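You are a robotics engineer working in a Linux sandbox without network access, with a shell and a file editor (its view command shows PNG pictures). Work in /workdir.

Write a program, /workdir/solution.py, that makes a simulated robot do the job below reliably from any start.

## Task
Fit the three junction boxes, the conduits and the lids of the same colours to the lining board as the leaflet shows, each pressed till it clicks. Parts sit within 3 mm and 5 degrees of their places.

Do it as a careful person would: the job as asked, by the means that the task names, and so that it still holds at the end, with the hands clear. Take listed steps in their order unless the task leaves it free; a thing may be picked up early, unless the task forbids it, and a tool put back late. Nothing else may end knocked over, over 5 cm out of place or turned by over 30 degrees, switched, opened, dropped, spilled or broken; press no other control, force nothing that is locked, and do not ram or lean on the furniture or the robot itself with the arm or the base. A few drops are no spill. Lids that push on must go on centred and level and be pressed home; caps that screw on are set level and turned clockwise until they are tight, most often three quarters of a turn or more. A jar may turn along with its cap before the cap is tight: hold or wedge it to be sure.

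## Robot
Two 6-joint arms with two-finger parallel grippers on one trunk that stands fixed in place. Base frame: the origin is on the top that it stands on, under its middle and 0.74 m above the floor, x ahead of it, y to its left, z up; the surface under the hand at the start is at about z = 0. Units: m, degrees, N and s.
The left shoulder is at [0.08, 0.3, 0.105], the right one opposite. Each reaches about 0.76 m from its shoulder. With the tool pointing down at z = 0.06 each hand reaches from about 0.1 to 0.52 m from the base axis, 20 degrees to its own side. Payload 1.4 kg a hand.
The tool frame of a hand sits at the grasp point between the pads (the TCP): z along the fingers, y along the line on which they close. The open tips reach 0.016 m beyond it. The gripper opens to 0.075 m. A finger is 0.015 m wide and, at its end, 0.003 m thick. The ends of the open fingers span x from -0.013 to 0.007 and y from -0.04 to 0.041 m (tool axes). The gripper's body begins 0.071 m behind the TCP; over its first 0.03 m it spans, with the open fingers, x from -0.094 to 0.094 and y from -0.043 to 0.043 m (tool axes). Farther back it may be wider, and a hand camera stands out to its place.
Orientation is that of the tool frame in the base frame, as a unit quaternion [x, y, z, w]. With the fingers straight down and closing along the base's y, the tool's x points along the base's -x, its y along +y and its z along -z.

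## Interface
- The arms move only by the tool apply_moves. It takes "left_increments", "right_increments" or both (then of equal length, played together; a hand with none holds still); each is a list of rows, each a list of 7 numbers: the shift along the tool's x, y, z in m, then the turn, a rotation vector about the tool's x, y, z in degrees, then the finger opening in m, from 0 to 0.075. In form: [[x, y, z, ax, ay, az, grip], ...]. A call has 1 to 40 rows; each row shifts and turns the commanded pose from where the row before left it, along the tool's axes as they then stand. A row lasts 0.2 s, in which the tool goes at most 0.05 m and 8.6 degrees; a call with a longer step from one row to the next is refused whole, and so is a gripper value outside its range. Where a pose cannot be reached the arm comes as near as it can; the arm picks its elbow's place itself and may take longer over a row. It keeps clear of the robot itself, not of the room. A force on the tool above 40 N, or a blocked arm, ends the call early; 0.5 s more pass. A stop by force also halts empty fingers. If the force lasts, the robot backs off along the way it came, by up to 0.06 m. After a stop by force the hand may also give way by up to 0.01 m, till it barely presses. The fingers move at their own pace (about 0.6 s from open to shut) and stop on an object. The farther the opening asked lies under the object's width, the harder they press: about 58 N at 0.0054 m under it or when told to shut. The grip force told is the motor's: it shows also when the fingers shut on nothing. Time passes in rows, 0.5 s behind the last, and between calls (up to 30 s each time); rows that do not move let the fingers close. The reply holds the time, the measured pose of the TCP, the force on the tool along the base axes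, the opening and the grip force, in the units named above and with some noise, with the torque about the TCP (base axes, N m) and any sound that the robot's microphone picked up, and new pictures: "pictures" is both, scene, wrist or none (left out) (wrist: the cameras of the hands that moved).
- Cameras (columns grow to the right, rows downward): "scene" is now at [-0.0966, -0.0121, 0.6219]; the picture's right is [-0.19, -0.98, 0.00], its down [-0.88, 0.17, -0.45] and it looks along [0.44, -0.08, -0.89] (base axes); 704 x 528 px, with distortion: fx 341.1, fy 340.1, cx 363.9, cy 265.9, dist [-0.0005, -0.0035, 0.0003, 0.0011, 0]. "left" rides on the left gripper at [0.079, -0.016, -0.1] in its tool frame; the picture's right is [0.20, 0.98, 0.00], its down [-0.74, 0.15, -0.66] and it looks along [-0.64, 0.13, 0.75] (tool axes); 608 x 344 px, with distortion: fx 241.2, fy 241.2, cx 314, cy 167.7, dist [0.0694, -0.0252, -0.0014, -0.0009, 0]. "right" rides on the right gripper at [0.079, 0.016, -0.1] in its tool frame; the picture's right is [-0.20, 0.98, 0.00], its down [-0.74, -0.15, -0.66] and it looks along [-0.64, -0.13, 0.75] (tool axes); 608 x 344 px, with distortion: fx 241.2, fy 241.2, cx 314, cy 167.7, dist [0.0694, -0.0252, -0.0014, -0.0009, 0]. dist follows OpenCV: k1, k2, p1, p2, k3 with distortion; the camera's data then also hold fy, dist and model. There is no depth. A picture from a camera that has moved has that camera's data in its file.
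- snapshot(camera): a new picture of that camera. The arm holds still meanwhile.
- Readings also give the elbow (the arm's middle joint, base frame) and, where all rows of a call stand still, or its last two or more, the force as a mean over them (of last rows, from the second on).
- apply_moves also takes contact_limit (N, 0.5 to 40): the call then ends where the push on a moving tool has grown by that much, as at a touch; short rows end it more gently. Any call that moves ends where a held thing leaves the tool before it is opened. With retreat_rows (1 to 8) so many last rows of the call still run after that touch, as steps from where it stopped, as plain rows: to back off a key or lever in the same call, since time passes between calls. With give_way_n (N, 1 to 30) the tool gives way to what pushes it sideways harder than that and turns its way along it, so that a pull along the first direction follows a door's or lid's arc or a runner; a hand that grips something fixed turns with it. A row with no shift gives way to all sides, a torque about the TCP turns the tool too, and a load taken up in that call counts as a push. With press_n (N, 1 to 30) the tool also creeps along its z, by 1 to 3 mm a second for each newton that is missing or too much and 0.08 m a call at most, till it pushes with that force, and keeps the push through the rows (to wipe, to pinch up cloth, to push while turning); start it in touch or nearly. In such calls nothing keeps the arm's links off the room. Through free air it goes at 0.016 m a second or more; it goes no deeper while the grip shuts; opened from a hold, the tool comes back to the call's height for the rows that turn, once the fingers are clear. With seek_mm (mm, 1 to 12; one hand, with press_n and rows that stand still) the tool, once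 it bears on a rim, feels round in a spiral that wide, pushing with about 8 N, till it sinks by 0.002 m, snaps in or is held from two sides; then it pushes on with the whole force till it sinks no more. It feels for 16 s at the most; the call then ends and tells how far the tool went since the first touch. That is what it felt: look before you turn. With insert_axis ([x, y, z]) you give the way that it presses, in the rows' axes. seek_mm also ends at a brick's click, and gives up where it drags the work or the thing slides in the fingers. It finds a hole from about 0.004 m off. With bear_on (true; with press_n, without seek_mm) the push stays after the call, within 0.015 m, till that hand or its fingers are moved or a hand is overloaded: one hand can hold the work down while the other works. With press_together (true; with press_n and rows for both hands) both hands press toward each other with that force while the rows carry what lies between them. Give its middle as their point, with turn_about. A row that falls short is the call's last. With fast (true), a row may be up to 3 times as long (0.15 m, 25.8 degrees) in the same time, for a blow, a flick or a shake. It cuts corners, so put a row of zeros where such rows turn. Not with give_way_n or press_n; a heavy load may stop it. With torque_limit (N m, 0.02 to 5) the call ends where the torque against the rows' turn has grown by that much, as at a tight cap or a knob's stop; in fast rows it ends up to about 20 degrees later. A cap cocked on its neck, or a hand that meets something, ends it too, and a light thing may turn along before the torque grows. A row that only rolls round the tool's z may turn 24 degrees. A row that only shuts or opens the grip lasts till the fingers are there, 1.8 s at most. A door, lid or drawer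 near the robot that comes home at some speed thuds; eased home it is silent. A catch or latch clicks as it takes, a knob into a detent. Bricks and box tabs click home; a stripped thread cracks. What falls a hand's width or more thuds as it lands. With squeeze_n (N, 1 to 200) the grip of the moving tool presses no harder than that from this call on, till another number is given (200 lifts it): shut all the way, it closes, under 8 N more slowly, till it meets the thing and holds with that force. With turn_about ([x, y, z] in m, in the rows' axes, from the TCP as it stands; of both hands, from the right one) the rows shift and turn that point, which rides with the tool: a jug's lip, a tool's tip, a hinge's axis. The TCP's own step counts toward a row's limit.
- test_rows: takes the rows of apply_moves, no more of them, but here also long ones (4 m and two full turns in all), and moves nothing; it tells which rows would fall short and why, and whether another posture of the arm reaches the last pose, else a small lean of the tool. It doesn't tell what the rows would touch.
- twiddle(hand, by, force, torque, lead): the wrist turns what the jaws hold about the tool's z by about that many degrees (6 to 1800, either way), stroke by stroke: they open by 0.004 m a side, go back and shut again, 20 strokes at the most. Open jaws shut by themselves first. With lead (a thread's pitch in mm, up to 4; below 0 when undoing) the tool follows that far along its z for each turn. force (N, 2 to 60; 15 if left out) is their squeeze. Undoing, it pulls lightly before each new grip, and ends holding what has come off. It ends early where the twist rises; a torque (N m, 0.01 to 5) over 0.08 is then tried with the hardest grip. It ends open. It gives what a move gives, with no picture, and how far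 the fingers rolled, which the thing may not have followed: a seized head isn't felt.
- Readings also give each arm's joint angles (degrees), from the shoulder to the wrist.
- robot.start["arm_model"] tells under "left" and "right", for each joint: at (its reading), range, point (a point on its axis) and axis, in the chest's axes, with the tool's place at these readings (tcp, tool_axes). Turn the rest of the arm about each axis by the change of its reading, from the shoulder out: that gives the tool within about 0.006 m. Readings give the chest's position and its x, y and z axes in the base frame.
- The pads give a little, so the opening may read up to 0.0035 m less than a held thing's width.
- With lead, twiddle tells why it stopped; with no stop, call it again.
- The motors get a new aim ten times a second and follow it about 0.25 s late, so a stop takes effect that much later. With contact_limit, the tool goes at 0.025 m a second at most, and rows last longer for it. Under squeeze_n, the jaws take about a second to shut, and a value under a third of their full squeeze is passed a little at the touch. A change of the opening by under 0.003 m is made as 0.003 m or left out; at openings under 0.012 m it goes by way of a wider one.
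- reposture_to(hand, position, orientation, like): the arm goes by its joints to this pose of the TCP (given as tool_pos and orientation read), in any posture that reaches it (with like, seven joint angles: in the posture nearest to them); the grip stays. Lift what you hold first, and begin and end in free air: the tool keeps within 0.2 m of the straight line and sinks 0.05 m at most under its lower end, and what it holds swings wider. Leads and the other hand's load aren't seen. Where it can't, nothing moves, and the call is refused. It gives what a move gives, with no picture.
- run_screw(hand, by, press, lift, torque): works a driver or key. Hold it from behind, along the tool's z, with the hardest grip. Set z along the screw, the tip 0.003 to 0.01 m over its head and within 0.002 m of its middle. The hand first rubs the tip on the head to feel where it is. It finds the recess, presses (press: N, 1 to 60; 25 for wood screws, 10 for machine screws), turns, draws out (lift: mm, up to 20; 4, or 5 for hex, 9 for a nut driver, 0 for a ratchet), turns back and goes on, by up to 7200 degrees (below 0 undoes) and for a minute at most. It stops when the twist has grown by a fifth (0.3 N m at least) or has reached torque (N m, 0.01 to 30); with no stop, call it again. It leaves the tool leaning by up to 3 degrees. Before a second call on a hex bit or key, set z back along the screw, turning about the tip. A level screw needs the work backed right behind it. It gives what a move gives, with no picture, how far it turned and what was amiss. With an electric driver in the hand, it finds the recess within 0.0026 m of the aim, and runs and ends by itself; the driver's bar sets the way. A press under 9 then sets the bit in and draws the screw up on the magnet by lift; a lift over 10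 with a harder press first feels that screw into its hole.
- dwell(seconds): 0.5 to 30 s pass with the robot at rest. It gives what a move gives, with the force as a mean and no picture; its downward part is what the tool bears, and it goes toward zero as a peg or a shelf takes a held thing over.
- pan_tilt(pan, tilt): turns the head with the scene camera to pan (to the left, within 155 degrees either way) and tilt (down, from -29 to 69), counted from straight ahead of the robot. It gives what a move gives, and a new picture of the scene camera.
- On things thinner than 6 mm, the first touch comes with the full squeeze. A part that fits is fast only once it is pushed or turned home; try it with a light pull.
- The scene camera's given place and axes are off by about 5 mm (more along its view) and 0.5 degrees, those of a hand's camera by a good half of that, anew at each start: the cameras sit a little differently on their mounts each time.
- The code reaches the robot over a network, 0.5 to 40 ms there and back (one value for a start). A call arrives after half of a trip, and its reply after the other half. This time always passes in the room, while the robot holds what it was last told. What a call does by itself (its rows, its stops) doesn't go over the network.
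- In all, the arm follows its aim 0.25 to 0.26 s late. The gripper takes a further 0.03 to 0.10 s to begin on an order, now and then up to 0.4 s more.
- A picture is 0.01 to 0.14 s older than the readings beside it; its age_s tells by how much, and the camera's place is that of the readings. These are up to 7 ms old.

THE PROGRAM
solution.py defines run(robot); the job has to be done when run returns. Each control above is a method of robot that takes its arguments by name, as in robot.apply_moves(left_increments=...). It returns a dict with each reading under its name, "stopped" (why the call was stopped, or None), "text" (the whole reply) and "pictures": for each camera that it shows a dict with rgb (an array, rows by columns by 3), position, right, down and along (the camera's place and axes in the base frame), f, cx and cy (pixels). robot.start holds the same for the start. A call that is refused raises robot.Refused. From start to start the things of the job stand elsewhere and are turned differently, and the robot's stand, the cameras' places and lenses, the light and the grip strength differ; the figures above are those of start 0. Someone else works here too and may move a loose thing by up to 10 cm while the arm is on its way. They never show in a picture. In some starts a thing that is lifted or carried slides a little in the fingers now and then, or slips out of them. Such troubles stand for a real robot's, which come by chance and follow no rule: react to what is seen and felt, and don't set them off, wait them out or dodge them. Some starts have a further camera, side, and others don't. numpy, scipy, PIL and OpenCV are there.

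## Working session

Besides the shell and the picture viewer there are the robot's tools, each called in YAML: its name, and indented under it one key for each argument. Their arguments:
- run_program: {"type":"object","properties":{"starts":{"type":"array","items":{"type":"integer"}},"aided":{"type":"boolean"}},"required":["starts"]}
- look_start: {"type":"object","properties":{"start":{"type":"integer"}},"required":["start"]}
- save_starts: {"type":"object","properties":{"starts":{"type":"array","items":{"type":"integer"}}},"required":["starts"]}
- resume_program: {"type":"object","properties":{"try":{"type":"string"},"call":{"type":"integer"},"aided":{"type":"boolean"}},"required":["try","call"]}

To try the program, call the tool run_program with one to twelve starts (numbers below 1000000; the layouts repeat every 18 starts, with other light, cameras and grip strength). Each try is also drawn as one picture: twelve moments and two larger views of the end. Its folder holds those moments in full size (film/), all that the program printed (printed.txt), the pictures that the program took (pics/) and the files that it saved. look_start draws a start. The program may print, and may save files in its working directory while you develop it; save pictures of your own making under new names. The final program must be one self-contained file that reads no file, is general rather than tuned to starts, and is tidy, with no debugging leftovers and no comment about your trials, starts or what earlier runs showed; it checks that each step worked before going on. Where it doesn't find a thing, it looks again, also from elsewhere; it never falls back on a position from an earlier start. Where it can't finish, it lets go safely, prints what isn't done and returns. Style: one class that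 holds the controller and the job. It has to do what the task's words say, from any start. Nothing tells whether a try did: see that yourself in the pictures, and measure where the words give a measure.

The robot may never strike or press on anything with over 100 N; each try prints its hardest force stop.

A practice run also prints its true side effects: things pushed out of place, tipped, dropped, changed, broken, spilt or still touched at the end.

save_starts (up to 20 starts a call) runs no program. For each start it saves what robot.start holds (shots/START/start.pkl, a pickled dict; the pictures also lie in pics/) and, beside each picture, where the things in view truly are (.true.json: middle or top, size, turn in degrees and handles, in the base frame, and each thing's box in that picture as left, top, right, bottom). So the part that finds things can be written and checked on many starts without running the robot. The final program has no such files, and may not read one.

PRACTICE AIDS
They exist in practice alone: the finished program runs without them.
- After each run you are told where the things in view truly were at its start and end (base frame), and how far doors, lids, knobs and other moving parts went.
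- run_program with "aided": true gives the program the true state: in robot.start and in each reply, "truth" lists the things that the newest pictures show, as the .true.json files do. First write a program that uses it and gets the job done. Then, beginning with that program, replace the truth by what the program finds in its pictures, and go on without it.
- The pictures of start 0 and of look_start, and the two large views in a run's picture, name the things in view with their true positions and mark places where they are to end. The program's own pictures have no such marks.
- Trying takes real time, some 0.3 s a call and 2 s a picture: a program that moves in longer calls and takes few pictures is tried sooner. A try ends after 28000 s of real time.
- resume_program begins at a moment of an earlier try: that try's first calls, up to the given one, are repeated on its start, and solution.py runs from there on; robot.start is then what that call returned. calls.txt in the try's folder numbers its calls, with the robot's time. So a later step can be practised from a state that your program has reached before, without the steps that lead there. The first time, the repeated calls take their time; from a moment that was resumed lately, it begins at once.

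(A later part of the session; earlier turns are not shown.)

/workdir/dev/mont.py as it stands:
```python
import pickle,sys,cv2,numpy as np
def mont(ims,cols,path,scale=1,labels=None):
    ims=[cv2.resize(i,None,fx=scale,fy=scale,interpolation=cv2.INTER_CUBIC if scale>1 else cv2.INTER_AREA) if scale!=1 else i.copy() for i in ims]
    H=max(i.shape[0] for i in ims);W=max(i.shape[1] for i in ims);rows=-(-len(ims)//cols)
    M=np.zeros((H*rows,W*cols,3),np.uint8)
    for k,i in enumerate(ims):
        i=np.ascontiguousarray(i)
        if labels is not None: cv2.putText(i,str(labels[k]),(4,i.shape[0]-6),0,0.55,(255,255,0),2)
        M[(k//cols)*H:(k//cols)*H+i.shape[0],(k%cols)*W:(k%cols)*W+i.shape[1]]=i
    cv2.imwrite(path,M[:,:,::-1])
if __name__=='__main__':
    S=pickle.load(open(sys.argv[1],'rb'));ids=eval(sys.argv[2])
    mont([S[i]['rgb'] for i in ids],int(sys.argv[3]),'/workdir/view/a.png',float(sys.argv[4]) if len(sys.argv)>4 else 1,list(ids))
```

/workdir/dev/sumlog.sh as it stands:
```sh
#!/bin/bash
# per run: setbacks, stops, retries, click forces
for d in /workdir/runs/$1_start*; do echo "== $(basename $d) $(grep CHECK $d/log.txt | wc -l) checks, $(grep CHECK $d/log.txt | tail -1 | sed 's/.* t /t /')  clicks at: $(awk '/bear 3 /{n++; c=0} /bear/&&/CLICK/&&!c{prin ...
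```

```bash
cd /workdir && cat src/g_plan.py src/h_handle.py dev/z_dev.py dev/r3.py mk sumlog.sh
```

```text
    # ------------------------------------------------------------ planning

    def seat(self, part):
        return self.board.pose @ part.seat

    @staticmethod
    def backed_off(tool, distance):
        """The tool moved as nearly upward as it can with a part between its fingers."""
        up = np.array([0, 0, 1]) - tool[..., 2:3, 1] * tool[..., :3, 1]
        return shift(*np.moveaxis(distance * up / norm(up)[..., None], -1, 0)) @ tool

    def rate(self, hand, part, site, grasps):
        """For each grasp of a part: what it costs to hold the part so at this site, and which of its like turns is best."""
        tools = site @ part.alike[:, None] @ grasps
        stack = self.joints_for(hand, np.array([self.backed_off(tools, lift) for lift in (0, 0.006, 0.02, part.hover)]))
        spare, cost = slack(stack).min(0), np.full(tools.shape[:2], np.inf)
        able = spare > 2
        if able.any():
            room = self.room(hand, stack[:, able], part.width + 0.005, self.standing(part))
            _, shoulder, elbow, pitch, side, _ = stack[0, able].T
            lean = 180 - shoulder - elbow - pitch
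            cost[able] = (2 * ramp(-spare[able], -12, -2) ** 2 + 4 * ramp(-room[1:].min(0), -0.01, 0) ** 2 + 20 * ramp(-room.min(0), -0.001, 0.002)
                          + ((lean - 10) / 30) ** 2 + (side / 30) ** 2 + 2 * ramp(-elbow, -75, -35) ** 2)
        cost += (grasps[:, 0, 3] / 0.04) ** 2 * (part.kind == 'conduit')
        return SimpleNamespace(site=site, cost=cost.min(0), turn=part.alike[cost.argmin(0)])

    def free_sites(self, part):
        """Poses on the table between the arms where a part can be put down to be taken anew."""
        headings = np.arange(0, 360, 45) if part.kind == 'box' else np.arange(0, 180, 45) if part.kind == 'conduit' else [0]
        x, y = np.mgrid[0.1:0.5:0.02, -0.5:0.51:0.05].reshape(2, -1)
        sites = (shift(x, y, part.rest)[:, None] @ rz(headings))
        things = self.standing(part)
        points = move(shift(z=0.001) @ sites, part.model.points[::len(part.model.points) // 60])
        free = clearance(things, points, 0, table=False).min(1)
        order = np.argsort(abs(y) - 8 * free)
        chosen = []
        for index in order[free[order] > 0.012]:
            if len(chosen) < 4 and all(np.hypot(x[index] - x[other], y[index] - y[other]) > 0.08 for other in chosen):
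                chosen.append(index)
        return sites[chosen].reshape(-1, 4, 4)

    def plan(self, part):
        """The cheapest way to carry a part to its seat, or to a site from where that goes better."""
        def best_carry(source, target):
            costs = {hand: source[hand].cost + target[hand].cost for hand in SIDE}
            hand = min(SIDE, key=lambda hand: costs[hand].min())
            index = costs[hand].argmin()
            return SimpleNamespace(cost=costs[hand][index], hand=hand, grasp=part.grasps[index], turn=source[hand].turn[index],
                                   target=target[hand].site @ target[hand].turn[index], final=target is seat)

        here, seat = ({hand: self.rate(hand, part, site, part.grasps) for hand in SIDE} for site in (part.pose, self.seat(part)))
        best = best_carry(here, seat)
        if best.cost > min(seat[hand].cost.min() for hand in SIDE) + min(here[hand].cost.min() for hand in SIDE) + 3:
            for site in self.free_sites(part):
                there = {hand: self.rate(hand, part, site, part.grasps) for hand in SIDE}
                carry = best_carry(here, there)
                carry.cost += best_carry(there, seat).cost + 1.5
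                best = min(best, carry, key=lambda carry: carry.cost)
        if best.cost > 40:
            raise Setback('no hand can take it there')
        return best

    # ------------------------------------------------------------ handling

    def held_pose(self, part):
        return self.tool_pose(part.holder) @ inv(part.grasp)

    def opening_for(self, hand, part, tool):
        """An opening that leaves the fingers as far from the part as from its neighbours."""
        joints = self.joints_for(hand, np.array([self.backed_off(tool, lift) for lift in (0.006, 0.02, part.hover)]))
        room = self.room(hand, joints, part.width, self.standing(part)).min()
        return part.width + np.clip(np.nan_to_num(room), 0.005, 0.018)

    def inspect(self, hand, part, joints, guesses):
        """Look at a loose part with the hand's camera."""
        self.travel(hand, joints)
        if not self.sight(self.take_picture(hand), part, guesses):
            raise Setback('it is not where it was seen')

    def approach(self, part):
        """Hover over a part with the hand that suits it, and measure its pose; returns the plan for carrying it."""
        carry, conduit = self.plan(part), part.kind == 'conduit'
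        for _ in range(3):
            hand, tool = carry.hand, part.pose @ carry.turn @ carry.grasp
            self.take_up(hand)
            self.opening[hand] = WIDEST
            self.inspect(hand, part, self.vantage(hand, part, tool), part.guesses)
            carry = self.plan(part)
            if carry.hand == hand:
                break
        else:
            raise Setback('neither hand suits it')
        if conduit:
            part.doubt = np.minimum(part.doubt, spread((0.5, 6, 2), 3))
        tool = part.pose @ carry.turn @ carry.grasp
        self.opening[hand] = self.opening_for(hand, part, tool)
        self.inspect(hand, part, self.joints_for(hand, self.backed_off(tool, part.hover)), part.guesses[:1] if conduit else part.guesses)
        return carry

    def pick_up(self, part, carry):
        hand, tool = carry.hand, part.pose @ carry.turn @ carry.grasp
        self.settle(hand, self.backed_off(tool, part.hover))
        self.glide(hand, tool)
        if apart(self.tool_pose(hand), tool)[0] > 0.009:
            raise Setback('the fingers met something')
        self.set_fingers(hand, 0)
        if not self.holds(hand, part):
            raise Setback('the fingers missed it')
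        part.holder = hand
        part.grasp = part.taken = carry.grasp @ twist(between(tool, self.tool_pose(hand)) * (1, 0, 1, 0, 1, 0))
        self.glide(hand, shift(z=0.8 * part.hover) @ self.tool_pose(hand))

    def holds(self, hand, part):
        return abs(self.reply[hand + '_finger_gap'] - part.width + 0.001) < 0.004

    def look_at_load(self, hand, part):
        picture = self.take_picture(hand)
        if not self.holds(hand, part) or not self.sight_load(picture, part):
            raise Setback('it is not seen in the hand')
        return picture

    def line_up(self, hand, part, pose):
        """Bring a held part exactly to a pose over the board, looking at both."""
        for _ in range(4):
            self.sight(self.look_at_load(hand, part), self.board)
            miss = between(pose, self.held_pose(part))
            if norm(miss[:2]) < 0.0012 and abs(miss[2]) < 0.004 and np.degrees(norm(miss[3:])) < 1:
                return
            self.settle(hand, pose @ part.grasp)

    def feel_in(self, hand, part, seat, reach):
        """Lower a part to where it may get caught and circle under a light push, so that it drops in."""
        time, phase = np.linspace(0, 1, 22), np.arange(22) * 2 * np.pi / 7
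        swell = np.minimum(np.minimum(1, 0.3 + 2 * time), 4 * (1 - time))
        x, y = reach * swell * np.array(part.sway)[:, None] * (np.cos(phase), np.sin(phase))
        poses = seat @ shift(x, y, part.catch - 0.002) @ rz(2 * swell * np.sin(0.7 * phase))
        self.glide(hand, shift(z=part.catch - 0.001) @ seat @ part.grasp, step=0.004)
        self.bear_down(hand, poses @ part.grasp, seat[:3, 3], 3, 1.2 * swell)

    def height(self, part):
        """How far a held part is above its seat."""
        return self.held_pose(part)[2, 3] - self.seat(part)[2, 3]

    def press(self, hand, part, seat):
        """Push a part down harder and harder till it clicks, then ease off. Without a click, try it with a light pull."""
        tools, point, shake = np.array([seat @ part.grasp] * 6), seat[:3, 3], np.linspace(1, 0, 6)
        for force in (8, 12, 16, 20, 25, 30):
            went = self.bear_down(hand, tools, point, force, shake)
            if self.height(part) > 0.005 and not self.clicked:
                return False
            if self.clicked or not went:
                break
        if not self.clicked:
            self.bear_down(hand, shift(z=0.004) @ tools, point, -4, shake)
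            if self.height(part) > 0.005:
                return False
        self.bear_down(hand, tools[:3], point, 1)
        return True

    def let_go(self, hand, part):
        tool = self.tool_pose(hand)
        part.pose, part.holder = self.held_pose(part), None
        self.set_fingers(hand, self.opening_for(hand, part, tool))
        self.glide(hand, self.backed_off(self.tool_pose(hand), part.hover))

    def set_down(self, hand, part, site):
        self.travel(hand, self.joints_for(hand, shift(z=0.03) @ site @ part.grasp))
        self.sight_load(self.take_picture(hand), part)
        self.settle(hand, shift(z=0.012) @ site @ part.grasp)
        self.glide(hand, shift(z=-0.004) @ site @ part.grasp, step=0.004)
        self.let_go(hand, part)
        part.pose = site

    def insert(self, hand, part, seat):
        self.travel(hand, self.joints_for(hand, shift(z=part.rim + 0.025) @ seat @ part.grasp))
        for reach in (1, 1.4, 1.8):
            self.line_up(hand, part, shift(z=part.rim + 0.008) @ seat)
            self.clicked = False
            self.feel_in(hand, part, seat, reach)
            if self.press(hand, part, seat):
                self.let_go(hand, part)
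                return
            self.glide(hand, shift(z=part.rim + 0.015) @ seat @ part.grasp)
        raise Setback('it does not click home')

    def check(self, hand, part, seat):
        """See that a part which has been let go sits in its place."""
        for again in (False, True):
            part.pose, part.doubt = seat, spread((2, 2, 2), (2, 2, 2))
            if again:
                self.travel(hand, self.vantage(hand, part, seat @ part.grasp))
            picture = self.take_picture(hand)
            self.sight(picture, self.board)
            if self.sight(picture, part, part.guesses if part.kind == 'box' else part.guesses[:1]):
                distance, angle = apart(seat, part.pose)
                if distance < 0.003 and angle < 5:
                    part.pose, part.doubt, part.fitted = seat, spread(0.5, 0.5), True
                    return
        raise Setback('it does not sit in its place')

    def fit(self, part):
        """Carry a part to its seat, by way of the table if it has to be taken anew, and press it home."""
        for _ in range(4):
            carry = self.approach(part)
            self.pick_up(part, carry)
            if carry.final:
                self.insert(carry.hand, part, carry.target)
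                self.check(carry.hand, part, carry.target)
                return
            self.set_down(carry.hand, part, carry.target)
        raise Setback('no grasp takes it to its seat')

    # ------------------------------------------------------------ the whole job

    def free_hands(self):
        """Put down whatever is held and draw the hands up."""
        for hand in set(SIDE) - self.parked:
            part = self.load(hand)
            if part is not None and self.holds(hand, part):
                options = [(self.rate(hand, part, site, part.grasp[None])) for site in self.free_sites(part)]
                best = min(options, key=lambda option: option.cost[0])
                self.set_down(hand, part, best.site @ best.turn[0])
                continue
            if part is not None:
                part.holder = None
            self.set_fingers(hand, max(self.opening[hand], self.reply[hand + '_finger_gap'] + 0.01))
            self.glide(hand, self.backed_off(self.tool_pose(hand), 0.04))

    def work(self):
        for part in self.parts:
            for _ in range(5):
                try:
                    if part.pose is None:
                        self.search()
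                    if part.pose is None:
                        raise Setback('it is not to be seen')
                    self.fit(part)
                    break
                except Setback as setback:
                    self.note(part, setback)
                    self.free_hands()
                    part.pose = None
        self.park()

# ---- dev logging
import pickle,time
np.set_printoptions(precision=2,suppress=True,linewidth=200)
_log=open('log.txt','w');T0=time.time()
def log(*a): print(*a,file=_log,flush=True)
def xyz(T): return np.r_[T[:3,3]*1000,Rotation.from_matrix(T[:3,:3]).as_euler('xyz',degrees=True)].round(1)
class Spy:
    def __init__(s,r): s.r=r;s.start=r.start;s.n=0;s.shot=None;s.F=[];s.np=0
    def __getattr__(s,k):
        def f(**kw):
            s.n+=1;r=getattr(s.r,k)(**kw)
            if k=='snapshot': s.shot=r['pictures'][kw['camera']];s.truth=r.get('truth');s.np+=1
            else:
                ex={a:b for a,b in r.items() if a not in s.start and a!='truth' and 'joints allow' not in a and 'mean' not in a and 'stop' not in a}
                if kw.get('left_increments') or kw.get('right_increments'): s.last=[r[h+'_force'] for h in SIDE if h+'_increments' in kw][0];s.F.append(s.last)
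                if ex or r['stopped']: log('   #%d'%s.n,k,{a:b for a,b in kw.items() if 'incr' not in a and a!='pictures'},'STOP' if r['stopped'] else '',r['stopped'] or '',ex)
            return r
        return f
class Dev(Fitter):
    shots=[]
    def take_picture(s,camera):
        p=super().take_picture(camera);p.id=len(s.shots)
        s.shots.append(dict(shot={k:v for k,v in s.robot.shot.items() if k!='rgb'},jpg=cv2.imencode('.png',s.robot.shot['rgb'])[1],camera=camera,call=s.robot.n,truth=s.robot.truth,state=s.state(),notes=[]))
        return p
    def state(s):
        import copy
        return copy.deepcopy(dict(things={t.name:{k:v for k,v in vars(t).items() if k in('pose','doubt','holder','grasp','taken','fitted')} for t in [s.board,s.rack,s.leaflet]+s.parts},
            me={k:getattr(s,k) for k in('error','doubt','last_place','mount','fingers','calibrated','parked','opening','aim')},reply={k:v for k,v in s.reply.items() if k not in('pictures','truth')}))
    def sight(s,p,t,*a,**k):
        before=t.pose;c=p.pose;LAST.clear();r=super().sight(p,t,*a,**k)
        f=max(LAST,key=lambda f:f.fit) if LAST else None
        log('  pic%d #%d sight'%(p.id,s.robot.n),t.name,r,'fit',' '.join('%.2f'%x.fit for x in LAST),f and f.count,'moved',xyz(inv(before)@t.pose),'cam',xyz(inv(c)@p.pose))
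        s.shots[p.id]['notes'].append((t.name,f and f.pose,r));return r
    def sight_load(s,p,t):
        g=t.taken;LAST.clear();r=super().sight_load(p,t)
        f=max(LAST,key=lambda f:f.fit+0.1*(f is LAST[0]));log('  pic%d load'%p.id,r,'fit',' '.join('%.2f'%x.fit for x in LAST),f.count,'in tool',xyz(inv(t.grasp)@g));s.shots[p.id]['notes'].append((t.name,f.pose,r));return r
    def sight_fingers(s,p):
        LAST.clear();r=super().sight_fingers(p);f=max(LAST,key=lambda f:f.fit);log('  pic%d fingers fit %.2f'%(p.id,f.fit),f.count,xyz(s.mount[p.camera]@s.fingers[p.camera]));s.shots[p.id]['notes'].append(('fingers',f.pose,r));return r
    def settle(s,h,T,*a,**k):
        n=s.robot.n;super().settle(h,T,*a,**k);log('  settle',s.robot.n-n,'err',xyz(shift(*(s.tool_pose(h)-T)[:3,3]))[:3],'%.2f'%apart(s.tool_pose(h),T)[1])
    def glide(s,h,*a,**k):
        T=a[-1];r=super().glide(h,*a,**k);log('  #%d glide'%s.robot.n,r,'err',xyz(shift(*(s.tool_pose(h)-T)[:3,3]))[:3],'%.2f'%apart(s.tool_pose(h),T)[1],'F',s.reply[h+'_force']);return r
    def off(s,p,T=None):
        T=s.held_pose(p) if T is None else T
        return xyz(inv(s.seat(p))@T@inv(min(p.alike,key=lambda A:apart(s.seat(p)@A,T)[1])))
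    def bear_down(s,h,tools,point,force,shake=0.0):
        r=super().bear_down(h,tools,point,force,shake);p=s.load(h)
        log('  #%d bear'%s.robot.n,force,r,'CLICK'*s.clicked,p and s.off(p),'F',s.reply[h+'_force']);return r
    def note(s,p,e): log('SETBACK #%d'%s.robot.n,p.name,e);print('SETBACK #%d'%s.robot.n,p.name,e)
    def vantage(s,h,p,T):
        q=super().vantage(h,p,T);log('  vantage',(q-s.joints_for(h,T)).round(0));return q
    def set_fingers(s,h,o):
        super().set_fingers(h,o);log('  #%d fingers'%s.robot.n,round(o,4),s.reply[h+'_finger_gap'],s.reply[h+'_grip_force'])
    def plan(s,p):
        t=time.time();c=super().plan(p);q=s.joints_for(c.hand,p.pose@c.turn@c.grasp)
        log(' plan',p.name,c.hand,'final' if c.final else 'stage %s'%xyz(c.target),'cost %.1f'%c.cost,'q',q.round(0),'->',s.joints_for(c.hand,c.target@c.grasp).round(0),'%.1fs'%(time.time()-t));return c
    def check(s,h,p,T):
        super().check(h,p,T);log(' CHECK',p.name,'t',s.reply['t'],'real %.0f'%(time.time()-T0))
    def save(s): pickle.dump(s.shots,open('shots.pkl','wb'))
LAST=[];_track=track
def track(*a,**k):
    r=_track(*a,**k);LAST.append(r);return r
def restore(F,path,pic):
    st=pickle.load(open('/workdir/runs/'+path+'/shots.pkl','rb'))[pic]['state']
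    for t in [F.board,F.rack,F.leaflet]+F.parts: vars(t).update(st['things'][t.name])
    vars(F).update(st['me'])
def resumed(robot,run,pic):
    st=pickle.load(open('/workdir/shots/13/start.pkl','rb'))
    S=Spy(robot);S.start=st;F=Dev(S);restore(F,run,pic);F.reply=dict(F.reply,**{k:v for k,v in pickle.load(open('/workdir/runs/'+run+'/shots.pkl','rb'))[pic]['state']['reply'].items()});return F
def run(robot):
    F=Dev(Spy(robot))
    try: F.work()
    finally: F.save()
#!/bin/bash
cd /workdir; cat src/[a-y]_*.py dev/z_dev.py dev/$1.py > solution.py; python3 -m py_compile solution.pycat: sumlog.sh: No such file or directory
```

```bash
cd /workdir && ls dev runs | head -120; cat dev/sumlog.sh; cat dev/ov.py dev/lib.py
```

```text
dev:
ba.py
base.py
boards.pkl
bp.pkl
bp2.pkl
e1.py
e2.py
e3.py
e4.py
e5.py
kin0.py
lib.py
log.txt
mod.py
mont.py
ov.py
r1.py
r2.py
r3.py
reg.py
rv.py
sumlog.sh
t1.py
t10.py
t11.py
t12.py
t13.py
t14.py
t15.py
t16.py
t17.py
t18.py
t19.py
t2.py
t20.py
t21.py
t22.py
t23.py
t24.py
t25.py
t26.py
t27.py
t28.py
t29.py
t3.py
t30.py
t31.py
t32.py
t33.py
t34.py
t35.py
t36.py
t37.py
t38.py
t39.py
t4.py
t40.py
t41.py
t42.py
t43.py
t5.py
t6.py
t7.py
t8.py
t9.py
vis.py
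z_dev.py

runs:
002_start16
003_start16
004_start16
005_start16
006_start16
006_start3
007_start16
008_start16
009_start16
010_start18
010_start19
010_start20
010_start21
010_start22
010_start23
010_start24
010_start25
010_start26
011_start27
011_start28
011_start29
011_start30
011_start31
011_start32
011_start33
011_start34
011_start35
012_start19
012_start31
013_start31
014_start19
014_start21
014_start23
014_start27
014_start31
014_start34
015_start27
016_start27
017_start27
018_start27
019_start27
020_start27
021_start20
021_start22
021_start26
022_start18
022_start21
022_start22
022_start24
022_start27
#!/bin/bash
# per run: setbacks, stops, retries, click forces
for d in /workdir/runs/$1_start*; do echo "== $(basename $d) $(grep CHECK $d/log.txt | wc -l) checks, $(grep CHECK $d/log.txt | tail -1 | sed 's/.* t /t /')  clicks at: $(awk '/bear 3 /{n++; c=0} /bear/&&/CLICK/&&!c{printf "%s ",$3; c=1} /CHECK/{if(n>1)printf "(%d tries) ",n; if(!c)printf "NONE "; n=0}' $d/log.txt)"; grep -n "SETBACK\|STOP\|heard': '[^s]" $d/log.txt | sed 's/  */ /g; s/; the commanded.*//' | cut -c1-170 | head -${2:-8}; done
from lib import *
import types
def loadrun(run): return pickle.load(open(glob.glob(f'/workdir/runs/{run}')[0]+'/shots.pkl','rb'))
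_F=None
def rebuild(S,i,cls=None):
    global _F
    s=S[i];st=s['state']
    if _F is None: _F=Fitter(SimpleNamespace(start=pickle.load(open('/workdir/shots/0/start.pkl','rb'))))
    import copy;st=copy.deepcopy(st);F=_F
    for t in [F.board,F.rack,F.leaflet]+F.parts: vars(t).update(st['things'][t.name])
    vars(F).update(st['me']);F.reply=st['reply']
    for c in F.error:
        if len(F.error[c])==21: F.error[c]=np.insert(F.error[c],[9]*3,0);F.doubt[c]=np.insert(np.insert(F.doubt[c],[9]*3,0,0),[9]*3,0,1)
    rgb=cv2.imdecode(s['jpg'],1);p=prepare(dict(s['shot'],rgb=rgb),s['camera']);p.pose=F.camera_pose(p.camera,p.given,F.error[p.camera]);p.rgb=rgb
    return F,p
def named(F,n): return next(t for t in [F.board,F.rack,F.leaflet]+F.parts if t.name==n)
def overlay(S,i,scale=2):
    F,p=rebuild(S,i);im=cv2.resize(p.rgb,None,fx=scale,fy=scale,interpolation=cv2.INTER_CUBIC)
    for name,T,ok in S[i]['notes']:
        if T is None: continue
        if name=='fingers': sc=[(finger_model(round(1000*F.reply[p.camera+'_finger_gap'])),T)]
        else: t=named(F,name);sc=[(t.model,T)]+F.scene(p,t)
        draw(p.rgb,p,sc,scale,im,(255,0,255) if ok else (255,255,0))
    return im
if __name__=='__main__':
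    S=loadrun(sys.argv[1]);ids=eval(sys.argv[2]);sc=float(sys.argv[4]) if len(sys.argv)>4 else 1.5
    mont([overlay(S,i,sc) for i in ids],int(sys.argv[3]),'/workdir/view/a.png',1,list(ids))
import glob,pickle,sys,time,os
_src=''.join(open(f).read() for f in sorted(glob.glob('/workdir/src/[a-y]_*.py')))
open('/tmp/all_src.py','w').write(_src)
exec(compile(_src,'/tmp/all_src.py','exec'))
from mont import mont
np.set_printoptions(precision=4,suppress=True,linewidth=170)
def survey(s): return pickle.load(open(glob.glob(f'/workdir/runs/01[01]_start{s}/shots.pkl')[0],'rb'))
def draw(rgb,p,scene,scale=2,im=None,col=(255,0,255)):
    if im is None: im=cv2.resize(rgb,None,fx=scale,fy=scale,interpolation=cv2.INTER_CUBIC)
    e=visible_edges(p,scene,most=9000)
    if e is not None:
        for u in e.pixels:
            x,y=np.round((u+0.5)*scale-0.5).astype(int);im[y:y+2,x:x+2]=col
    return im
def xyz(T): return np.r_[T[:3,3]*1000,Rotation.from_matrix(T[:3,:3]).as_euler('xyz',degrees=True)].round(1)
import json
def truth(s):
    out={}
    for f in glob.glob(f'/workdir/shots/{s%18}/pics/*.true.json'):
        for t in json.load(open(f))['things']: out[(t['name'],tuple(t['centre']))]=t
    if s>=18 and s<36:
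        for sh in survey(s):
            T=sh['truth'];T=T['things'] if isinstance(T,dict) else T
            for t in T or []:
                if not any(k[0]==t['name'] and np.allclose(k[1],t['centre'],atol=0.005) for k in out): out[(t['name'],tuple(t['centre']))]=t
    return list(out.values())
```

```bash
cd /workdir/runs && grep -v "settle\|sight board" 022_start24/log.txt | sed 's/  */ /g' | cut -c1-170 | head -120
```

```text
 pic0 #13 sight rack True fit 0.62 744 moved [-0.4 1.2 0. -0. -0. 0. ] cam [ 0.8 0.6 -0.7 -0. -0.1 -0.2]
 pic1 #13 sight orange box True fit 0.71 0.66 0.73 0.70 347 moved [ 1.1 -0.7 0. 0. -0. 175.6] cam [-0.1 -0.3 0. -0. 0. 0. ]
 pic2 #13 sight blue box True fit 0.73 0.61 0.69 0.82 377 moved [ 0.2 -1.6 0. -0. 0. -90.9] cam [ 0.1 -0.1 0.1 -0. -0. -0. ]
 pic2 #13 sight green box True fit 0.53 0.55 0.71 0.77 346 moved [ 2.4 0.4 0. 0. 0. -94.2] cam [-0. 0. -0. -0. 0. 0.]
 pic2 #13 sight orange lid True fit 0.91 141 moved [ 0.8 -2.1 0. 0. 0. 3.1] cam [-0. 0. -0. 0. 0. 0.]
 pic1 #13 sight blue lid True fit 0.92 141 moved [ 0.3 -1.7 0. 0. 0. 2.3] cam [-0.1 0.1 -0.1 0. 0. 0. ]
 pic0 #13 sight green lid True fit 0.95 134 moved [-1.1 -0.5 -0. 0. 0. -0.6] cam [-0.2 0. -0.1 -0. 0. 0. ]
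 plan orange box right stage [ 260. -100. 12. 0. 0. -90.] cost 1.7 q [ 11. 3. 122. 47. -2. -16.] -> [ 47. 7. 117. 49. 6. 43.] 1.1s
 pic3 fingers fit 0.76 120 [-2.9 2.7 -0.5 0.1 -0. -0.2]
 vantage [ -2. 5. -21. 25. 3. 1.]
 pic6 #22 sight orange box False fit 0.00 0.00 0.00 0.00 362 moved [-0. -0. 0. 0. 0. -0.] cam [ 0. 0. 0. 0. 0. -0.]
SETBACK #22 orange box it is not where it was seen
 #23 fingers 0.0851 0.0751 0.1
 #24 glide True err [-1.7 -0. 0.3] 0.16 F [-0.9, 0.6, -2.4]
 pic7 #35 sight rack True fit 0.60 741 moved [-0.4 1.6 0. -0. -0. -0. ] cam [ 0.1 0.1 -0.1 -0.1 -0. -0.2]
 pic9 #35 sight orange box True fit 0.60 0.75 0.61 0.71 301 moved [-0. -0. -0. -0. 0. 91.6] cam [ 0. -0.1 0. -0. -0. 0. ]
 pic9 #35 sight blue box True fit 0.73 0.60 0.66 0.85 376 moved [ -1.3 -1.6 -0. -0. 0. -90.4] cam [-0. 0.1 -0. 0. 0. -0. ]
 pic9 #35 sight green box True fit 0.59 0.59 0.74 0.78 346 moved [ 2.4 0.4 0. 0. 0. -94.3] cam [-0. 0. -0. -0. 0. 0.]
 pic9 #35 sight orange lid True fit 0.93 141 moved [ 1.9 -0.9 0. 0. 0. 3.5] cam [-0. 0. -0. -0. 0. 0.]
 pic8 #35 sight blue lid True fit 0.90 141 moved [ 0.3 -1.7 0. 0. 0. 2.9] cam [-0.2 -0.1 -0.1 -0. 0. 0. ]
 pic7 #35 sight green lid True fit 0.94 141 moved [-1. -0.5 -0. 0. 0. 0.1] cam [-0.2 0.1 -0.1 0. 0. -0. ]
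 plan orange box right stage [ 260. -100. 12. 0. 0. -90.] cost 1.8 q [ 25. 21. 101. 54. -7. -25.] -> [ 48. 10. 115. 52. 2. 50.] 1.0s
 vantage [ -0. -3. -18. 20. 0. 0.]
 pic10 #38 sight orange box True fit 0.95 0.75 0.75 0.77 358 moved [ 1.5 1.5 -0. 0. -0. 1.8] cam [ 0.6 0.2 0.3 -0.1 0. 0. ]
 plan orange box right stage [ 260. -100. 12. 0. 0. -90.] cost 1.8 q [ 25. 20. 102. 54. -6. -24.] -> [ 48. 10. 115. 52. 2. 50.] 0.9s
 pic11 #40 sight orange box True fit 0.88 0.70 0.71 0.73 348 moved [-0.3 -0.3 -0. 0. 0. -0. ] cam [-0.2 0.3 -0.3 0. 0. 0. ]
 #43 glide True err [1.1 0.8 1.4] 0.26 F [0.1, 0.5, 2.7]
 #44 fingers 0 0.0551 59.6
 #45 glide True err [ 0.5 -0.7 0.3] 0.12 F [0.9, 1.0, -3.2]
 pic12 load True fit 0.82 304 in tool [ 0.4 -0.1 0.2 0.1 0. -0.1]
 #50 glide True err [ 0.3 -0.2 3.1] 0.47 F [2.0, 1.5, 4.9]
 #51 fingers 0.074 0.0741 0.1
 #52 glide True err [0.5 1.4 0.8] 0.25 F [-0.6, -0.1, -2.6]
 plan orange box left final cost 0.2 q [-63. 35. 77. 52. -8. -26.] -> [ 9. -21. 135. 49. -2. -9.] 0.1s
 pic13 fingers fit 0.87 116 [-1.6 -0. -3.2 -0.2 -0.1 0.1]
 vantage [ 0. 1. -22. 21. -0. -0.]
 pic16 #63 sight orange box True fit 0.97 0.76 0.79 0.74 348 moved [ 3. 0.3 0. 0. -0. -0.2] cam [-0.8 -2.2 1.8 0.3 -0. -0. ]
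 plan orange box left final cost 0.1 q [-64. 37. 75. 54. -6. -26.] -> [ 8. -21. 136. 50. 0. -8.] 0.1s
 pic17 #65 sight orange box True fit 0.91 0.69 0.73 0.64 319 moved [ 0.2 0.1 -0. -0. -0. 0. ] cam [-0.3 0.6 -0.1 0.2 0.1 0.1]
 #67 glide True err [ 0.5 -1.3 2.1] 0.60 F [0.9, 0.4, 1.7]
 #68 fingers 0 0.0551 59.4
 #69 glide True err [ 0.1 2. -3.5] 0.64 F [-0.8, 1.2, -3.2]
 pic18 load True fit 0.75 291 in tool [ 1.8 0.2 0.9 -0. 1.1 0. ]
 pic19 load True fit 0.75 291 in tool [ 1.9 0.2 0.8 -0. 1. 0. ]
 #76 glide True err [1.3 0.4 0.5] 0.26 F [-0.7, -0.2, 0.5]
 #77 bear 3 True [-0.8 -0.7 7.6 0.1 0.2 -0.4] F [-1.2, -0.1, -1.2]
 #78 bear 8 True [-1.2 0.1 0.8 -0. 0.6 0.4] F [-0.2, -0.3, 7.7]
 #79 apply_moves {} {'left hand out of reach, approached as far as the arm can': "row 1 (row 1: the arm would meet the robot's body; short by 0.007 m and 2.0 degrees)"}
 #79 bear 12 True [-1.3 0.4 0.9 0.1 0.6 0.6] F [0.5, -1.1, 7.6]
 #80 apply_moves {} {'left hand out of reach, approached as far as the arm can': "row 1 (row 1: the arm would meet the robot's body; short by 0.009 m and 3.0 degrees)"}
 #80 bear 16 True [-1.3 0.4 0.9 0.1 0.6 0.6] F [1.2, 0.3, 7.2]
 #81 apply_moves {} {'left hand out of reach, approached as far as the arm can': "row 1 (row 1: the arm would meet the robot's body; short by 0.007 m and 2.0 degrees)"}
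 #81 bear 20 True [-1.2 0.2 0.8 0.1 0.6 0.6] F [-0.5, -0.6, 7.2]
 #82 apply_moves {} {'left hand out of reach, approached as far as the arm can': "row 1 (row 1: the arm would meet the robot's body; short by 0.01 m and 3.0 degrees)"}
 #82 bear 25 True [-1.2 0.1 0.8 0.1 0.6 0.6] F [-0.5, 0.1, 7.2]
 #83 apply_moves {} {'left hand out of reach, approached as far as the arm can': "row 1 (row 1: the arm would meet the robot's body; short by 0.011 m and 3.0 degrees)"}
 #83 bear 30 True [-1.2 0.1 0.8 0.1 0.6 0.6] F [-0.1, 0.8, 7.5]
 #84 bear -4 True [ 43.3 7.8 45.1 1.9 -11.1 0.6] F [-0.2, 0.8, 0.4]
 #85 glide True err [27.9 4.9 30.1] 8.41 F [0.6, 1.5, 1.2]
 pic20 load True fit 0.77 290 in tool [ 1.9 0.2 0.8 -0. 1.1 0. ]
 pic21 load True fit 0.71 291 in tool [ 1.8 0.2 0.8 -0. 1. 0. ]
 #90 glide True err [ 0.2 0.1 -0.6] 0.15 F [1.5, 0.1, 1.5]
 #91 bear 3 True [-2.9 -2.1 10.1 -0.4 0.5 -0.5] F [-2.1, -1.0, -0.3]
 #92 bear 8 True [-1.2 0.3 0.9 -0.1 0.7 0.2] F [0.6, 0.2, 7.3]
 #93 apply_moves {} {'left hand out of reach, approached as far as the arm can': "row 1 (row 1: the arm would meet the robot's body; short by 0.006 m and 2.0 degrees)"}
 #93 bear 12 True [-1.4 0.5 0.8 -0.1 0.7 0.3] F [0.7, -1.7, 8.1]
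 #94 apply_moves {} {'left hand out of reach, approached as far as the arm can': "row 1 (row 1: the arm would meet the robot's body; short by 0.008 m and 3.0 degrees)"}
 #94 bear 16 True [-1.4 0.5 0.8 -0.1 0.7 0.3] F [0.4, -0.7, 8.0]
 #95 apply_moves {} {'left hand out of reach, approached as far as the arm can': "row 1 (row 1: the arm would meet the robot's body; short by 0.009 m and 3.0 degrees)"}
 #95 bear 20 True [-1.4 0.5 0.8 -0.1 0.7 0.3] F [0.0, -0.8, 7.9]
 #96 apply_moves {} {'left hand out of reach, approached as far as the arm can': "row 1 (row 1: the arm would meet the robot's body; short by 0.011 m and 3.0 degrees)"}
 #96 bear 25 True [-1.4 0.5 0.8 -0.1 0.7 0.3] F [-0.2, -1.8, 7.7]
 #97 apply_moves {} {'left hand out of reach, approached as far as the arm can': "row 1 (row 1: the arm would meet the robot's body; short by 0.01 m and 3.0 degrees)"}
 #97 bear 30 True [-1.4 0.5 0.8 -0.1 0.7 0.3] F [0.3, -0.6, 7.4]
 #98 bear -4 True [ 44.4 8.1 46.3 1.8 -11.7 0.6] F [1.2, 0.2, 0.9]
 #99 glide True err [27.5 4.2 31.4] 9.15 F [-1.0, -0.3, -0.4]
 pic22 load True fit 0.77 290 in tool [ 1.9 0.2 0.8 -0. 1.1 0. ]
 pic23 load True fit 0.72 287 in tool [ 1.9 0.2 0.8 -0. 1.1 0. ]
 #105 glide True err [ 0.1 0.1 -0.3] 0.27 F [0.3, -0.9, 2.0]
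 #106 apply_moves {} {'left hand out of reach, approached as far as the arm can': "row 12 (row 12: the arm would meet the robot's body; short by 0.006 m and 1.0 degrees)"
 #106 bear 3 True [-3.1 -2. 11. -0.2 -1.5 -0.1] F [4.3, 3.3, 2.9]
 #107 apply_moves {} {'left hand out of reach, approached as far as the arm can': "row 1 (row 1: the arm would meet the robot's body; short by 0.019 m and 3.0 degrees)"}
 #107 bear 8 True [-3.1 -1.9 10.9 -0.2 -1.5 -0.2] F [3.4, 2.1, 2.6]
 #108 glide True err [-3.3 -1. 14.4] 1.89 F [-1.7, -1.5, -3.7]
SETBACK #108 orange box it does not click home
 pic24 load True fit 0.80 293 in tool [1.9 0.1 0.7 0. 1. 0. ]
 #114 glide True err [-0.1 -0.6 3.6] 0.22 F [1.0, -2.0, 4.3]
 #115 fingers 0.074 0.0741 0.0
 #116 glide True err [ 0.9 -0. -0.2] 0.16 F [1.9, -3.9, -1.5]
 pic25 #127 sight rack True fit 0.61 743 moved [-0.3 1.5 0. -0. -0. 2.2] cam [-0. 0.2 -0.1 -0. -0. -0.1]
 pic27 #127 sight orange box True fit 0.75 0.69 0.70 0.78 370 moved [ 0.9 -0.7 0. -0. 0. -91.2] cam [ 0. 0. 0. -0. 0. 0.]
 pic27 #127 sight blue box True fit 0.73 0.60 0.71 0.83 357 moved [ 0.2 -1.7 0. -0. 0. -90.5] cam [ 0. -0. 0. -0. -0. -0.]
 pic27 #127 sight green box True fit 0.68 0.62 0.77 0.81 346 moved [ 0.7 0.3 -0. 0. -0. -94.1] cam [-0. -0. -0. -0. 0. -0.]
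 pic27 #127 sight orange lid True fit 0.89 140 moved [ 0.6 -2. 0. 0. 0. 3.9] cam [-0. 0. 0. -0. 0. 0.]
 pic26 #127 sight blue lid True fit 0.91 141 moved [ 0.7 -1.7 0. 0. 0. 3.2] cam [-0.1 0. -0. -0. 0. 0. ]
 pic25 #127 sight green lid True fit 0.93 134 moved [-0.8 -0.5 -0. 0. 0. -0.6] cam [-0.1 0. -0. -0. 0. -0. ]
 plan orange box left final cost 0.1 q [-64. 36. 77. 53. -6. -27.] -> [ 8. -21. 136. 50. -0. -8.] 0.1s
 vantage [ 0. 1. -22. 21. -0. -0.]
 pic28 #130 sight orange box True fit 0.96 0.74 0.78 0.74 336 moved [ 1.5 1.4 0. 0. -0. 1.6] cam [-0.3 -0.6 0.2 0.1 -0. -0. ]
 plan orange box left final cost 0.1 q [-63. 36. 76. 53. -6. -25.] -> [ 8. -21. 136. 50. -0. -8.] 0.1s
 pic29 #132 sight orange box True fit 0.88 0.69 0.70 0.63 322 moved [-0. 0.2 -0. 0. -0. 0. ] cam [-0. 0.5 -0.1 0.1 0. 0. ]
 #134 glide True err [-0.5 -1.3 2.3] 0.58 F [-0.3, 0.4, 1.4]
 #135 fingers 0 0.0551 59.9
 #136 glide True err [ 1.6 0.8 -3.9] 0.53 F [-0.7, 0.7, -2.9]
 pic30 load True fit 0.77 290 in tool [ 0.5 0.1 1.1 0. 1.2 -0. ]
 pic31 load True fit 0.78 291 in tool [0.5 0.1 1.1 0. 1.1 0. ]
 pic32 load True fit 0.75 291 in tool [0.5 0.1 1. 0. 1.1 0. ]
 #145 glide True err [-1.4 -0.1 -1.8] 0.33 F [1.3, 0.5, 1.5]
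 #146 bear 3 True [-1.3 0.1 7. -0.2 -0. -0.2] F [-0.5, -0.7, -1.2]
 #147 apply_moves {} {'left hand out of reach, approached as far as the arm can': "row 2 (row 2: the arm would meet the robot's body; short by 0.004 m and 2.0 degrees)"}
 #147 bear 8 True [-1.5 0.8 1.1 -0.2 0.8 -0.1] F [1.8, -0.2, 7.6]
 #148 apply_moves {} {'left hand out of reach, approached as far as the arm can': "row 1 (row 1: the arm would meet the robot's body; short by 0.009 m and 3.0 degrees)"}
 #148 bear 12 True [-1.5 0.8 1.1 -0.2 0.8 -0.1] F [0.8, -0.5, 6.0]
 #149 apply_moves {} {'left hand out of reach, approached as far as the arm can': "row 1 (row 1: the arm would meet the robot's body; short by 0.008 m and 3.0 degrees)"}
 #149 bear 16 True [-1.5 0.8 1.1 -0.2 0.8 -0.1] F [0.9, -0.5, 7.0]
 #150 apply_moves {} {'left hand out of reach, approached as far as the arm can': "row 1 (row 1: the arm would meet the robot's body; short by 0.009 m and 3.0 degrees)"}
 #150 bear 20 True [-1.5 0.8 1.2 -0.2 0.8 -0.1] F [0.7, -0.5, 7.0]
 #151 apply_moves {} {'left hand out of reach, approached as far as the arm can': "row 1 (row 1: the arm would meet the robot's body; short by 0.012 m and 3.0 degrees)"}
 #151 bear 25 True [-1.5 0.8 1.2 -0.2 0.8 -0.1] F [0.6, -0.3, 6.4]
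 #152 apply_moves {} {'left hand out of reach, approached as far as the arm can': "row 1 (row 1: the arm would meet the robot's body; short by 0.011 m and 3.0 degrees)"}
```

```bash
cd /workdir/runs && grep -v "settle\|sight board\|out of reach" 022_start24/log.txt | sed 's/  */ /g' | cut -c1-200 | tail -32; tail -20 022_start24/printed.txt
```

```text
 #308 bear 8 True [-0.9 0.3 0.8 0.1 1.1 0.1] F [1.9, -0.7, 7.1]
 #309 bear 12 True [-0.9 0.3 0.8 0.1 1.1 0.1] F [2.7, -1.5, 7.6]
 #310 bear 16 True [-0.9 0.3 0.8 0.1 1.1 0.1] F [0.8, -0.8, 6.9]
 #311 bear 20 True [-0.9 0.3 0.8 0.1 1.1 0.1] F [0.9, -0.6, 6.8]
 #312 bear 25 True [-0.9 0.3 0.8 0.1 1.1 0.1] F [1.4, -1.0, 8.2]
 #313 bear 30 True [-0.9 0.3 0.8 0.1 1.1 0.1] F [1.0, -0.1, 6.9]
 #314 bear -4 True [ 48.2 6.5 48.7 2.1 -12.3 0.3] F [2.1, -1.2, 0.3]
 #315 glide True err [29.7 2.7 32. ] 9.63 F [0.1, -0.8, 0.8]
 pic63 load True fit 0.80 294 in tool [1.3 0.3 0.9 0. 1.3 0. ]
 pic64 load True fit 0.74 290 in tool [1.3 0.3 1. 0. 1.2 0. ]
 #321 glide True err [ 0.8 0.5 -0.8] 0.41 F [3.0, 0.6, 0.6]
 #322 bear 3 True [-3.7 2.4 10.5 -0.7 -0.9 -0.2] F [2.7, 1.9, 2.4]
 #323 bear 8 True [-3.7 2.4 10.5 -0.7 -0.9 -0.2] F [2.8, 0.5, 2.9]
 #324 glide True err [-4.1 4.4 14. ] 1.71 F [-0.8, 0.3, -2.5]
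SETBACK #324 orange box it does not click home
 pic65 load True fit 0.82 292 in tool [1.3 0.2 0.9 0. 1.2 0. ]
 #330 glide True err [ 1.2 -2. 3.3] 0.25 F [1.8, -2.9, 5.0]
 #331 fingers 0.074 0.0741 0.0
 #332 glide True err [ 1.2 -0.9 -1.9] 0.14 F [-0.8, 1.1, -2.0]
 plan blue box right stage [ 260. -100. 12. 0. 0. -45.] cost 2.1 q [10. 42. 70. 47. -3. 8.] -> [ 45. -4. 131. 32. -2. 7.] 1.0s
 vantage [ -0. 2. -24. 22. 0. 0.]
 pic66 #337 sight blue box True fit 0.93 0.80 0.56 0.68 349 moved [-1.6 0.3 0. 0. 0. 2. ] cam [-1.1 -1. 0.1 0.1 -0.1 -0.1]
 plan blue box right stage [ 260. -100. 12. 0. 0. -45.] cost 2.1 q [10. 42. 70. 47. -2. 9.] -> [ 45. -4. 131. 32. -2. 7.] 1.0s
 pic67 #339 sight blue box True fit 0.87 0.76 0.54 0.65 399 moved [-0.6 -0.1 0. -0. -0. 0.2] cam [-0.2 -0. -0. -0. 0. 0. ]
 #343 glide True err [ 2. -0. 3.7] 0.90 F [0.7, 0.6, 1.6]
 #344 fingers 0 0.0551 59.8
 #345 glide True err [-1.2 -0.1 -3.4] 0.73 F [-0.8, -0.9, -3.5]
 pic68 load True fit 0.81 273 in tool [ 0.9 -0.4 0.7 -0.1 1. -0.1]
 #350 apply_moves {} STOP stopped in row 3 (right hand): the force on the tool passed its limit at 40 N (the readings are from after the stop); the commanded pose is now the measured one {}
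SETBACK #350 blue box the arm was stopped
 pic69 load True fit 0.37 0.28 0.78 0.34 0.34 0.77 0.21 0.20 0.80 234 in tool [-0.4 -0.3 -1. 0.1 8.8 -0.4]
 #353 apply_moves {} STOP stopped in row 3 (right hand): the force on the tool passed its limit at 40 N (the readings are from after the stop); the commanded pose is now the measured one {}
  File "solution.py", line 1345, in run
    try: F.work()
         ~~~~~~^^
  File "solution.py", line 1270, in work
    self.free_hands()
    ~~~~~~~~~~~~~~~^^
  File "solution.py", line 1251, in free_hands
    self.set_down(hand, part, best.site @ best.turn[0])
    ~~~~~~~~~~~~~^^^^^^^^^^^^^^^^^^^^^^^^^^^^^^^^^^^^^^
  File "solution.py", line 1198, in set_down
    self.settle(hand, shift(z=0.012) @ site @ part.grasp)
    ~~~~~~~~~~~^^^^^^^^^^^^^^^^^^^^^^^^^^^^^^^^^^^^^^^^^^
  File "solution.py", line 1313, in settle
    n=s.robot.n;super().settle(h,T,*a,**k);log('  settle',s.robot.n-n,'err',xyz(shift(*(s.tool_pose(h)-T)[:3,3]))[:3],'%.2f'%apart(s.tool_pose(h),T)[1])
                ~~~~~~~~~~~~~~^^^^^^^^^^^^
  File "solution.py", line 926, in settle
    raise Setback('the arm was stopped')
<run_path>.Setback: the arm was stopped
```

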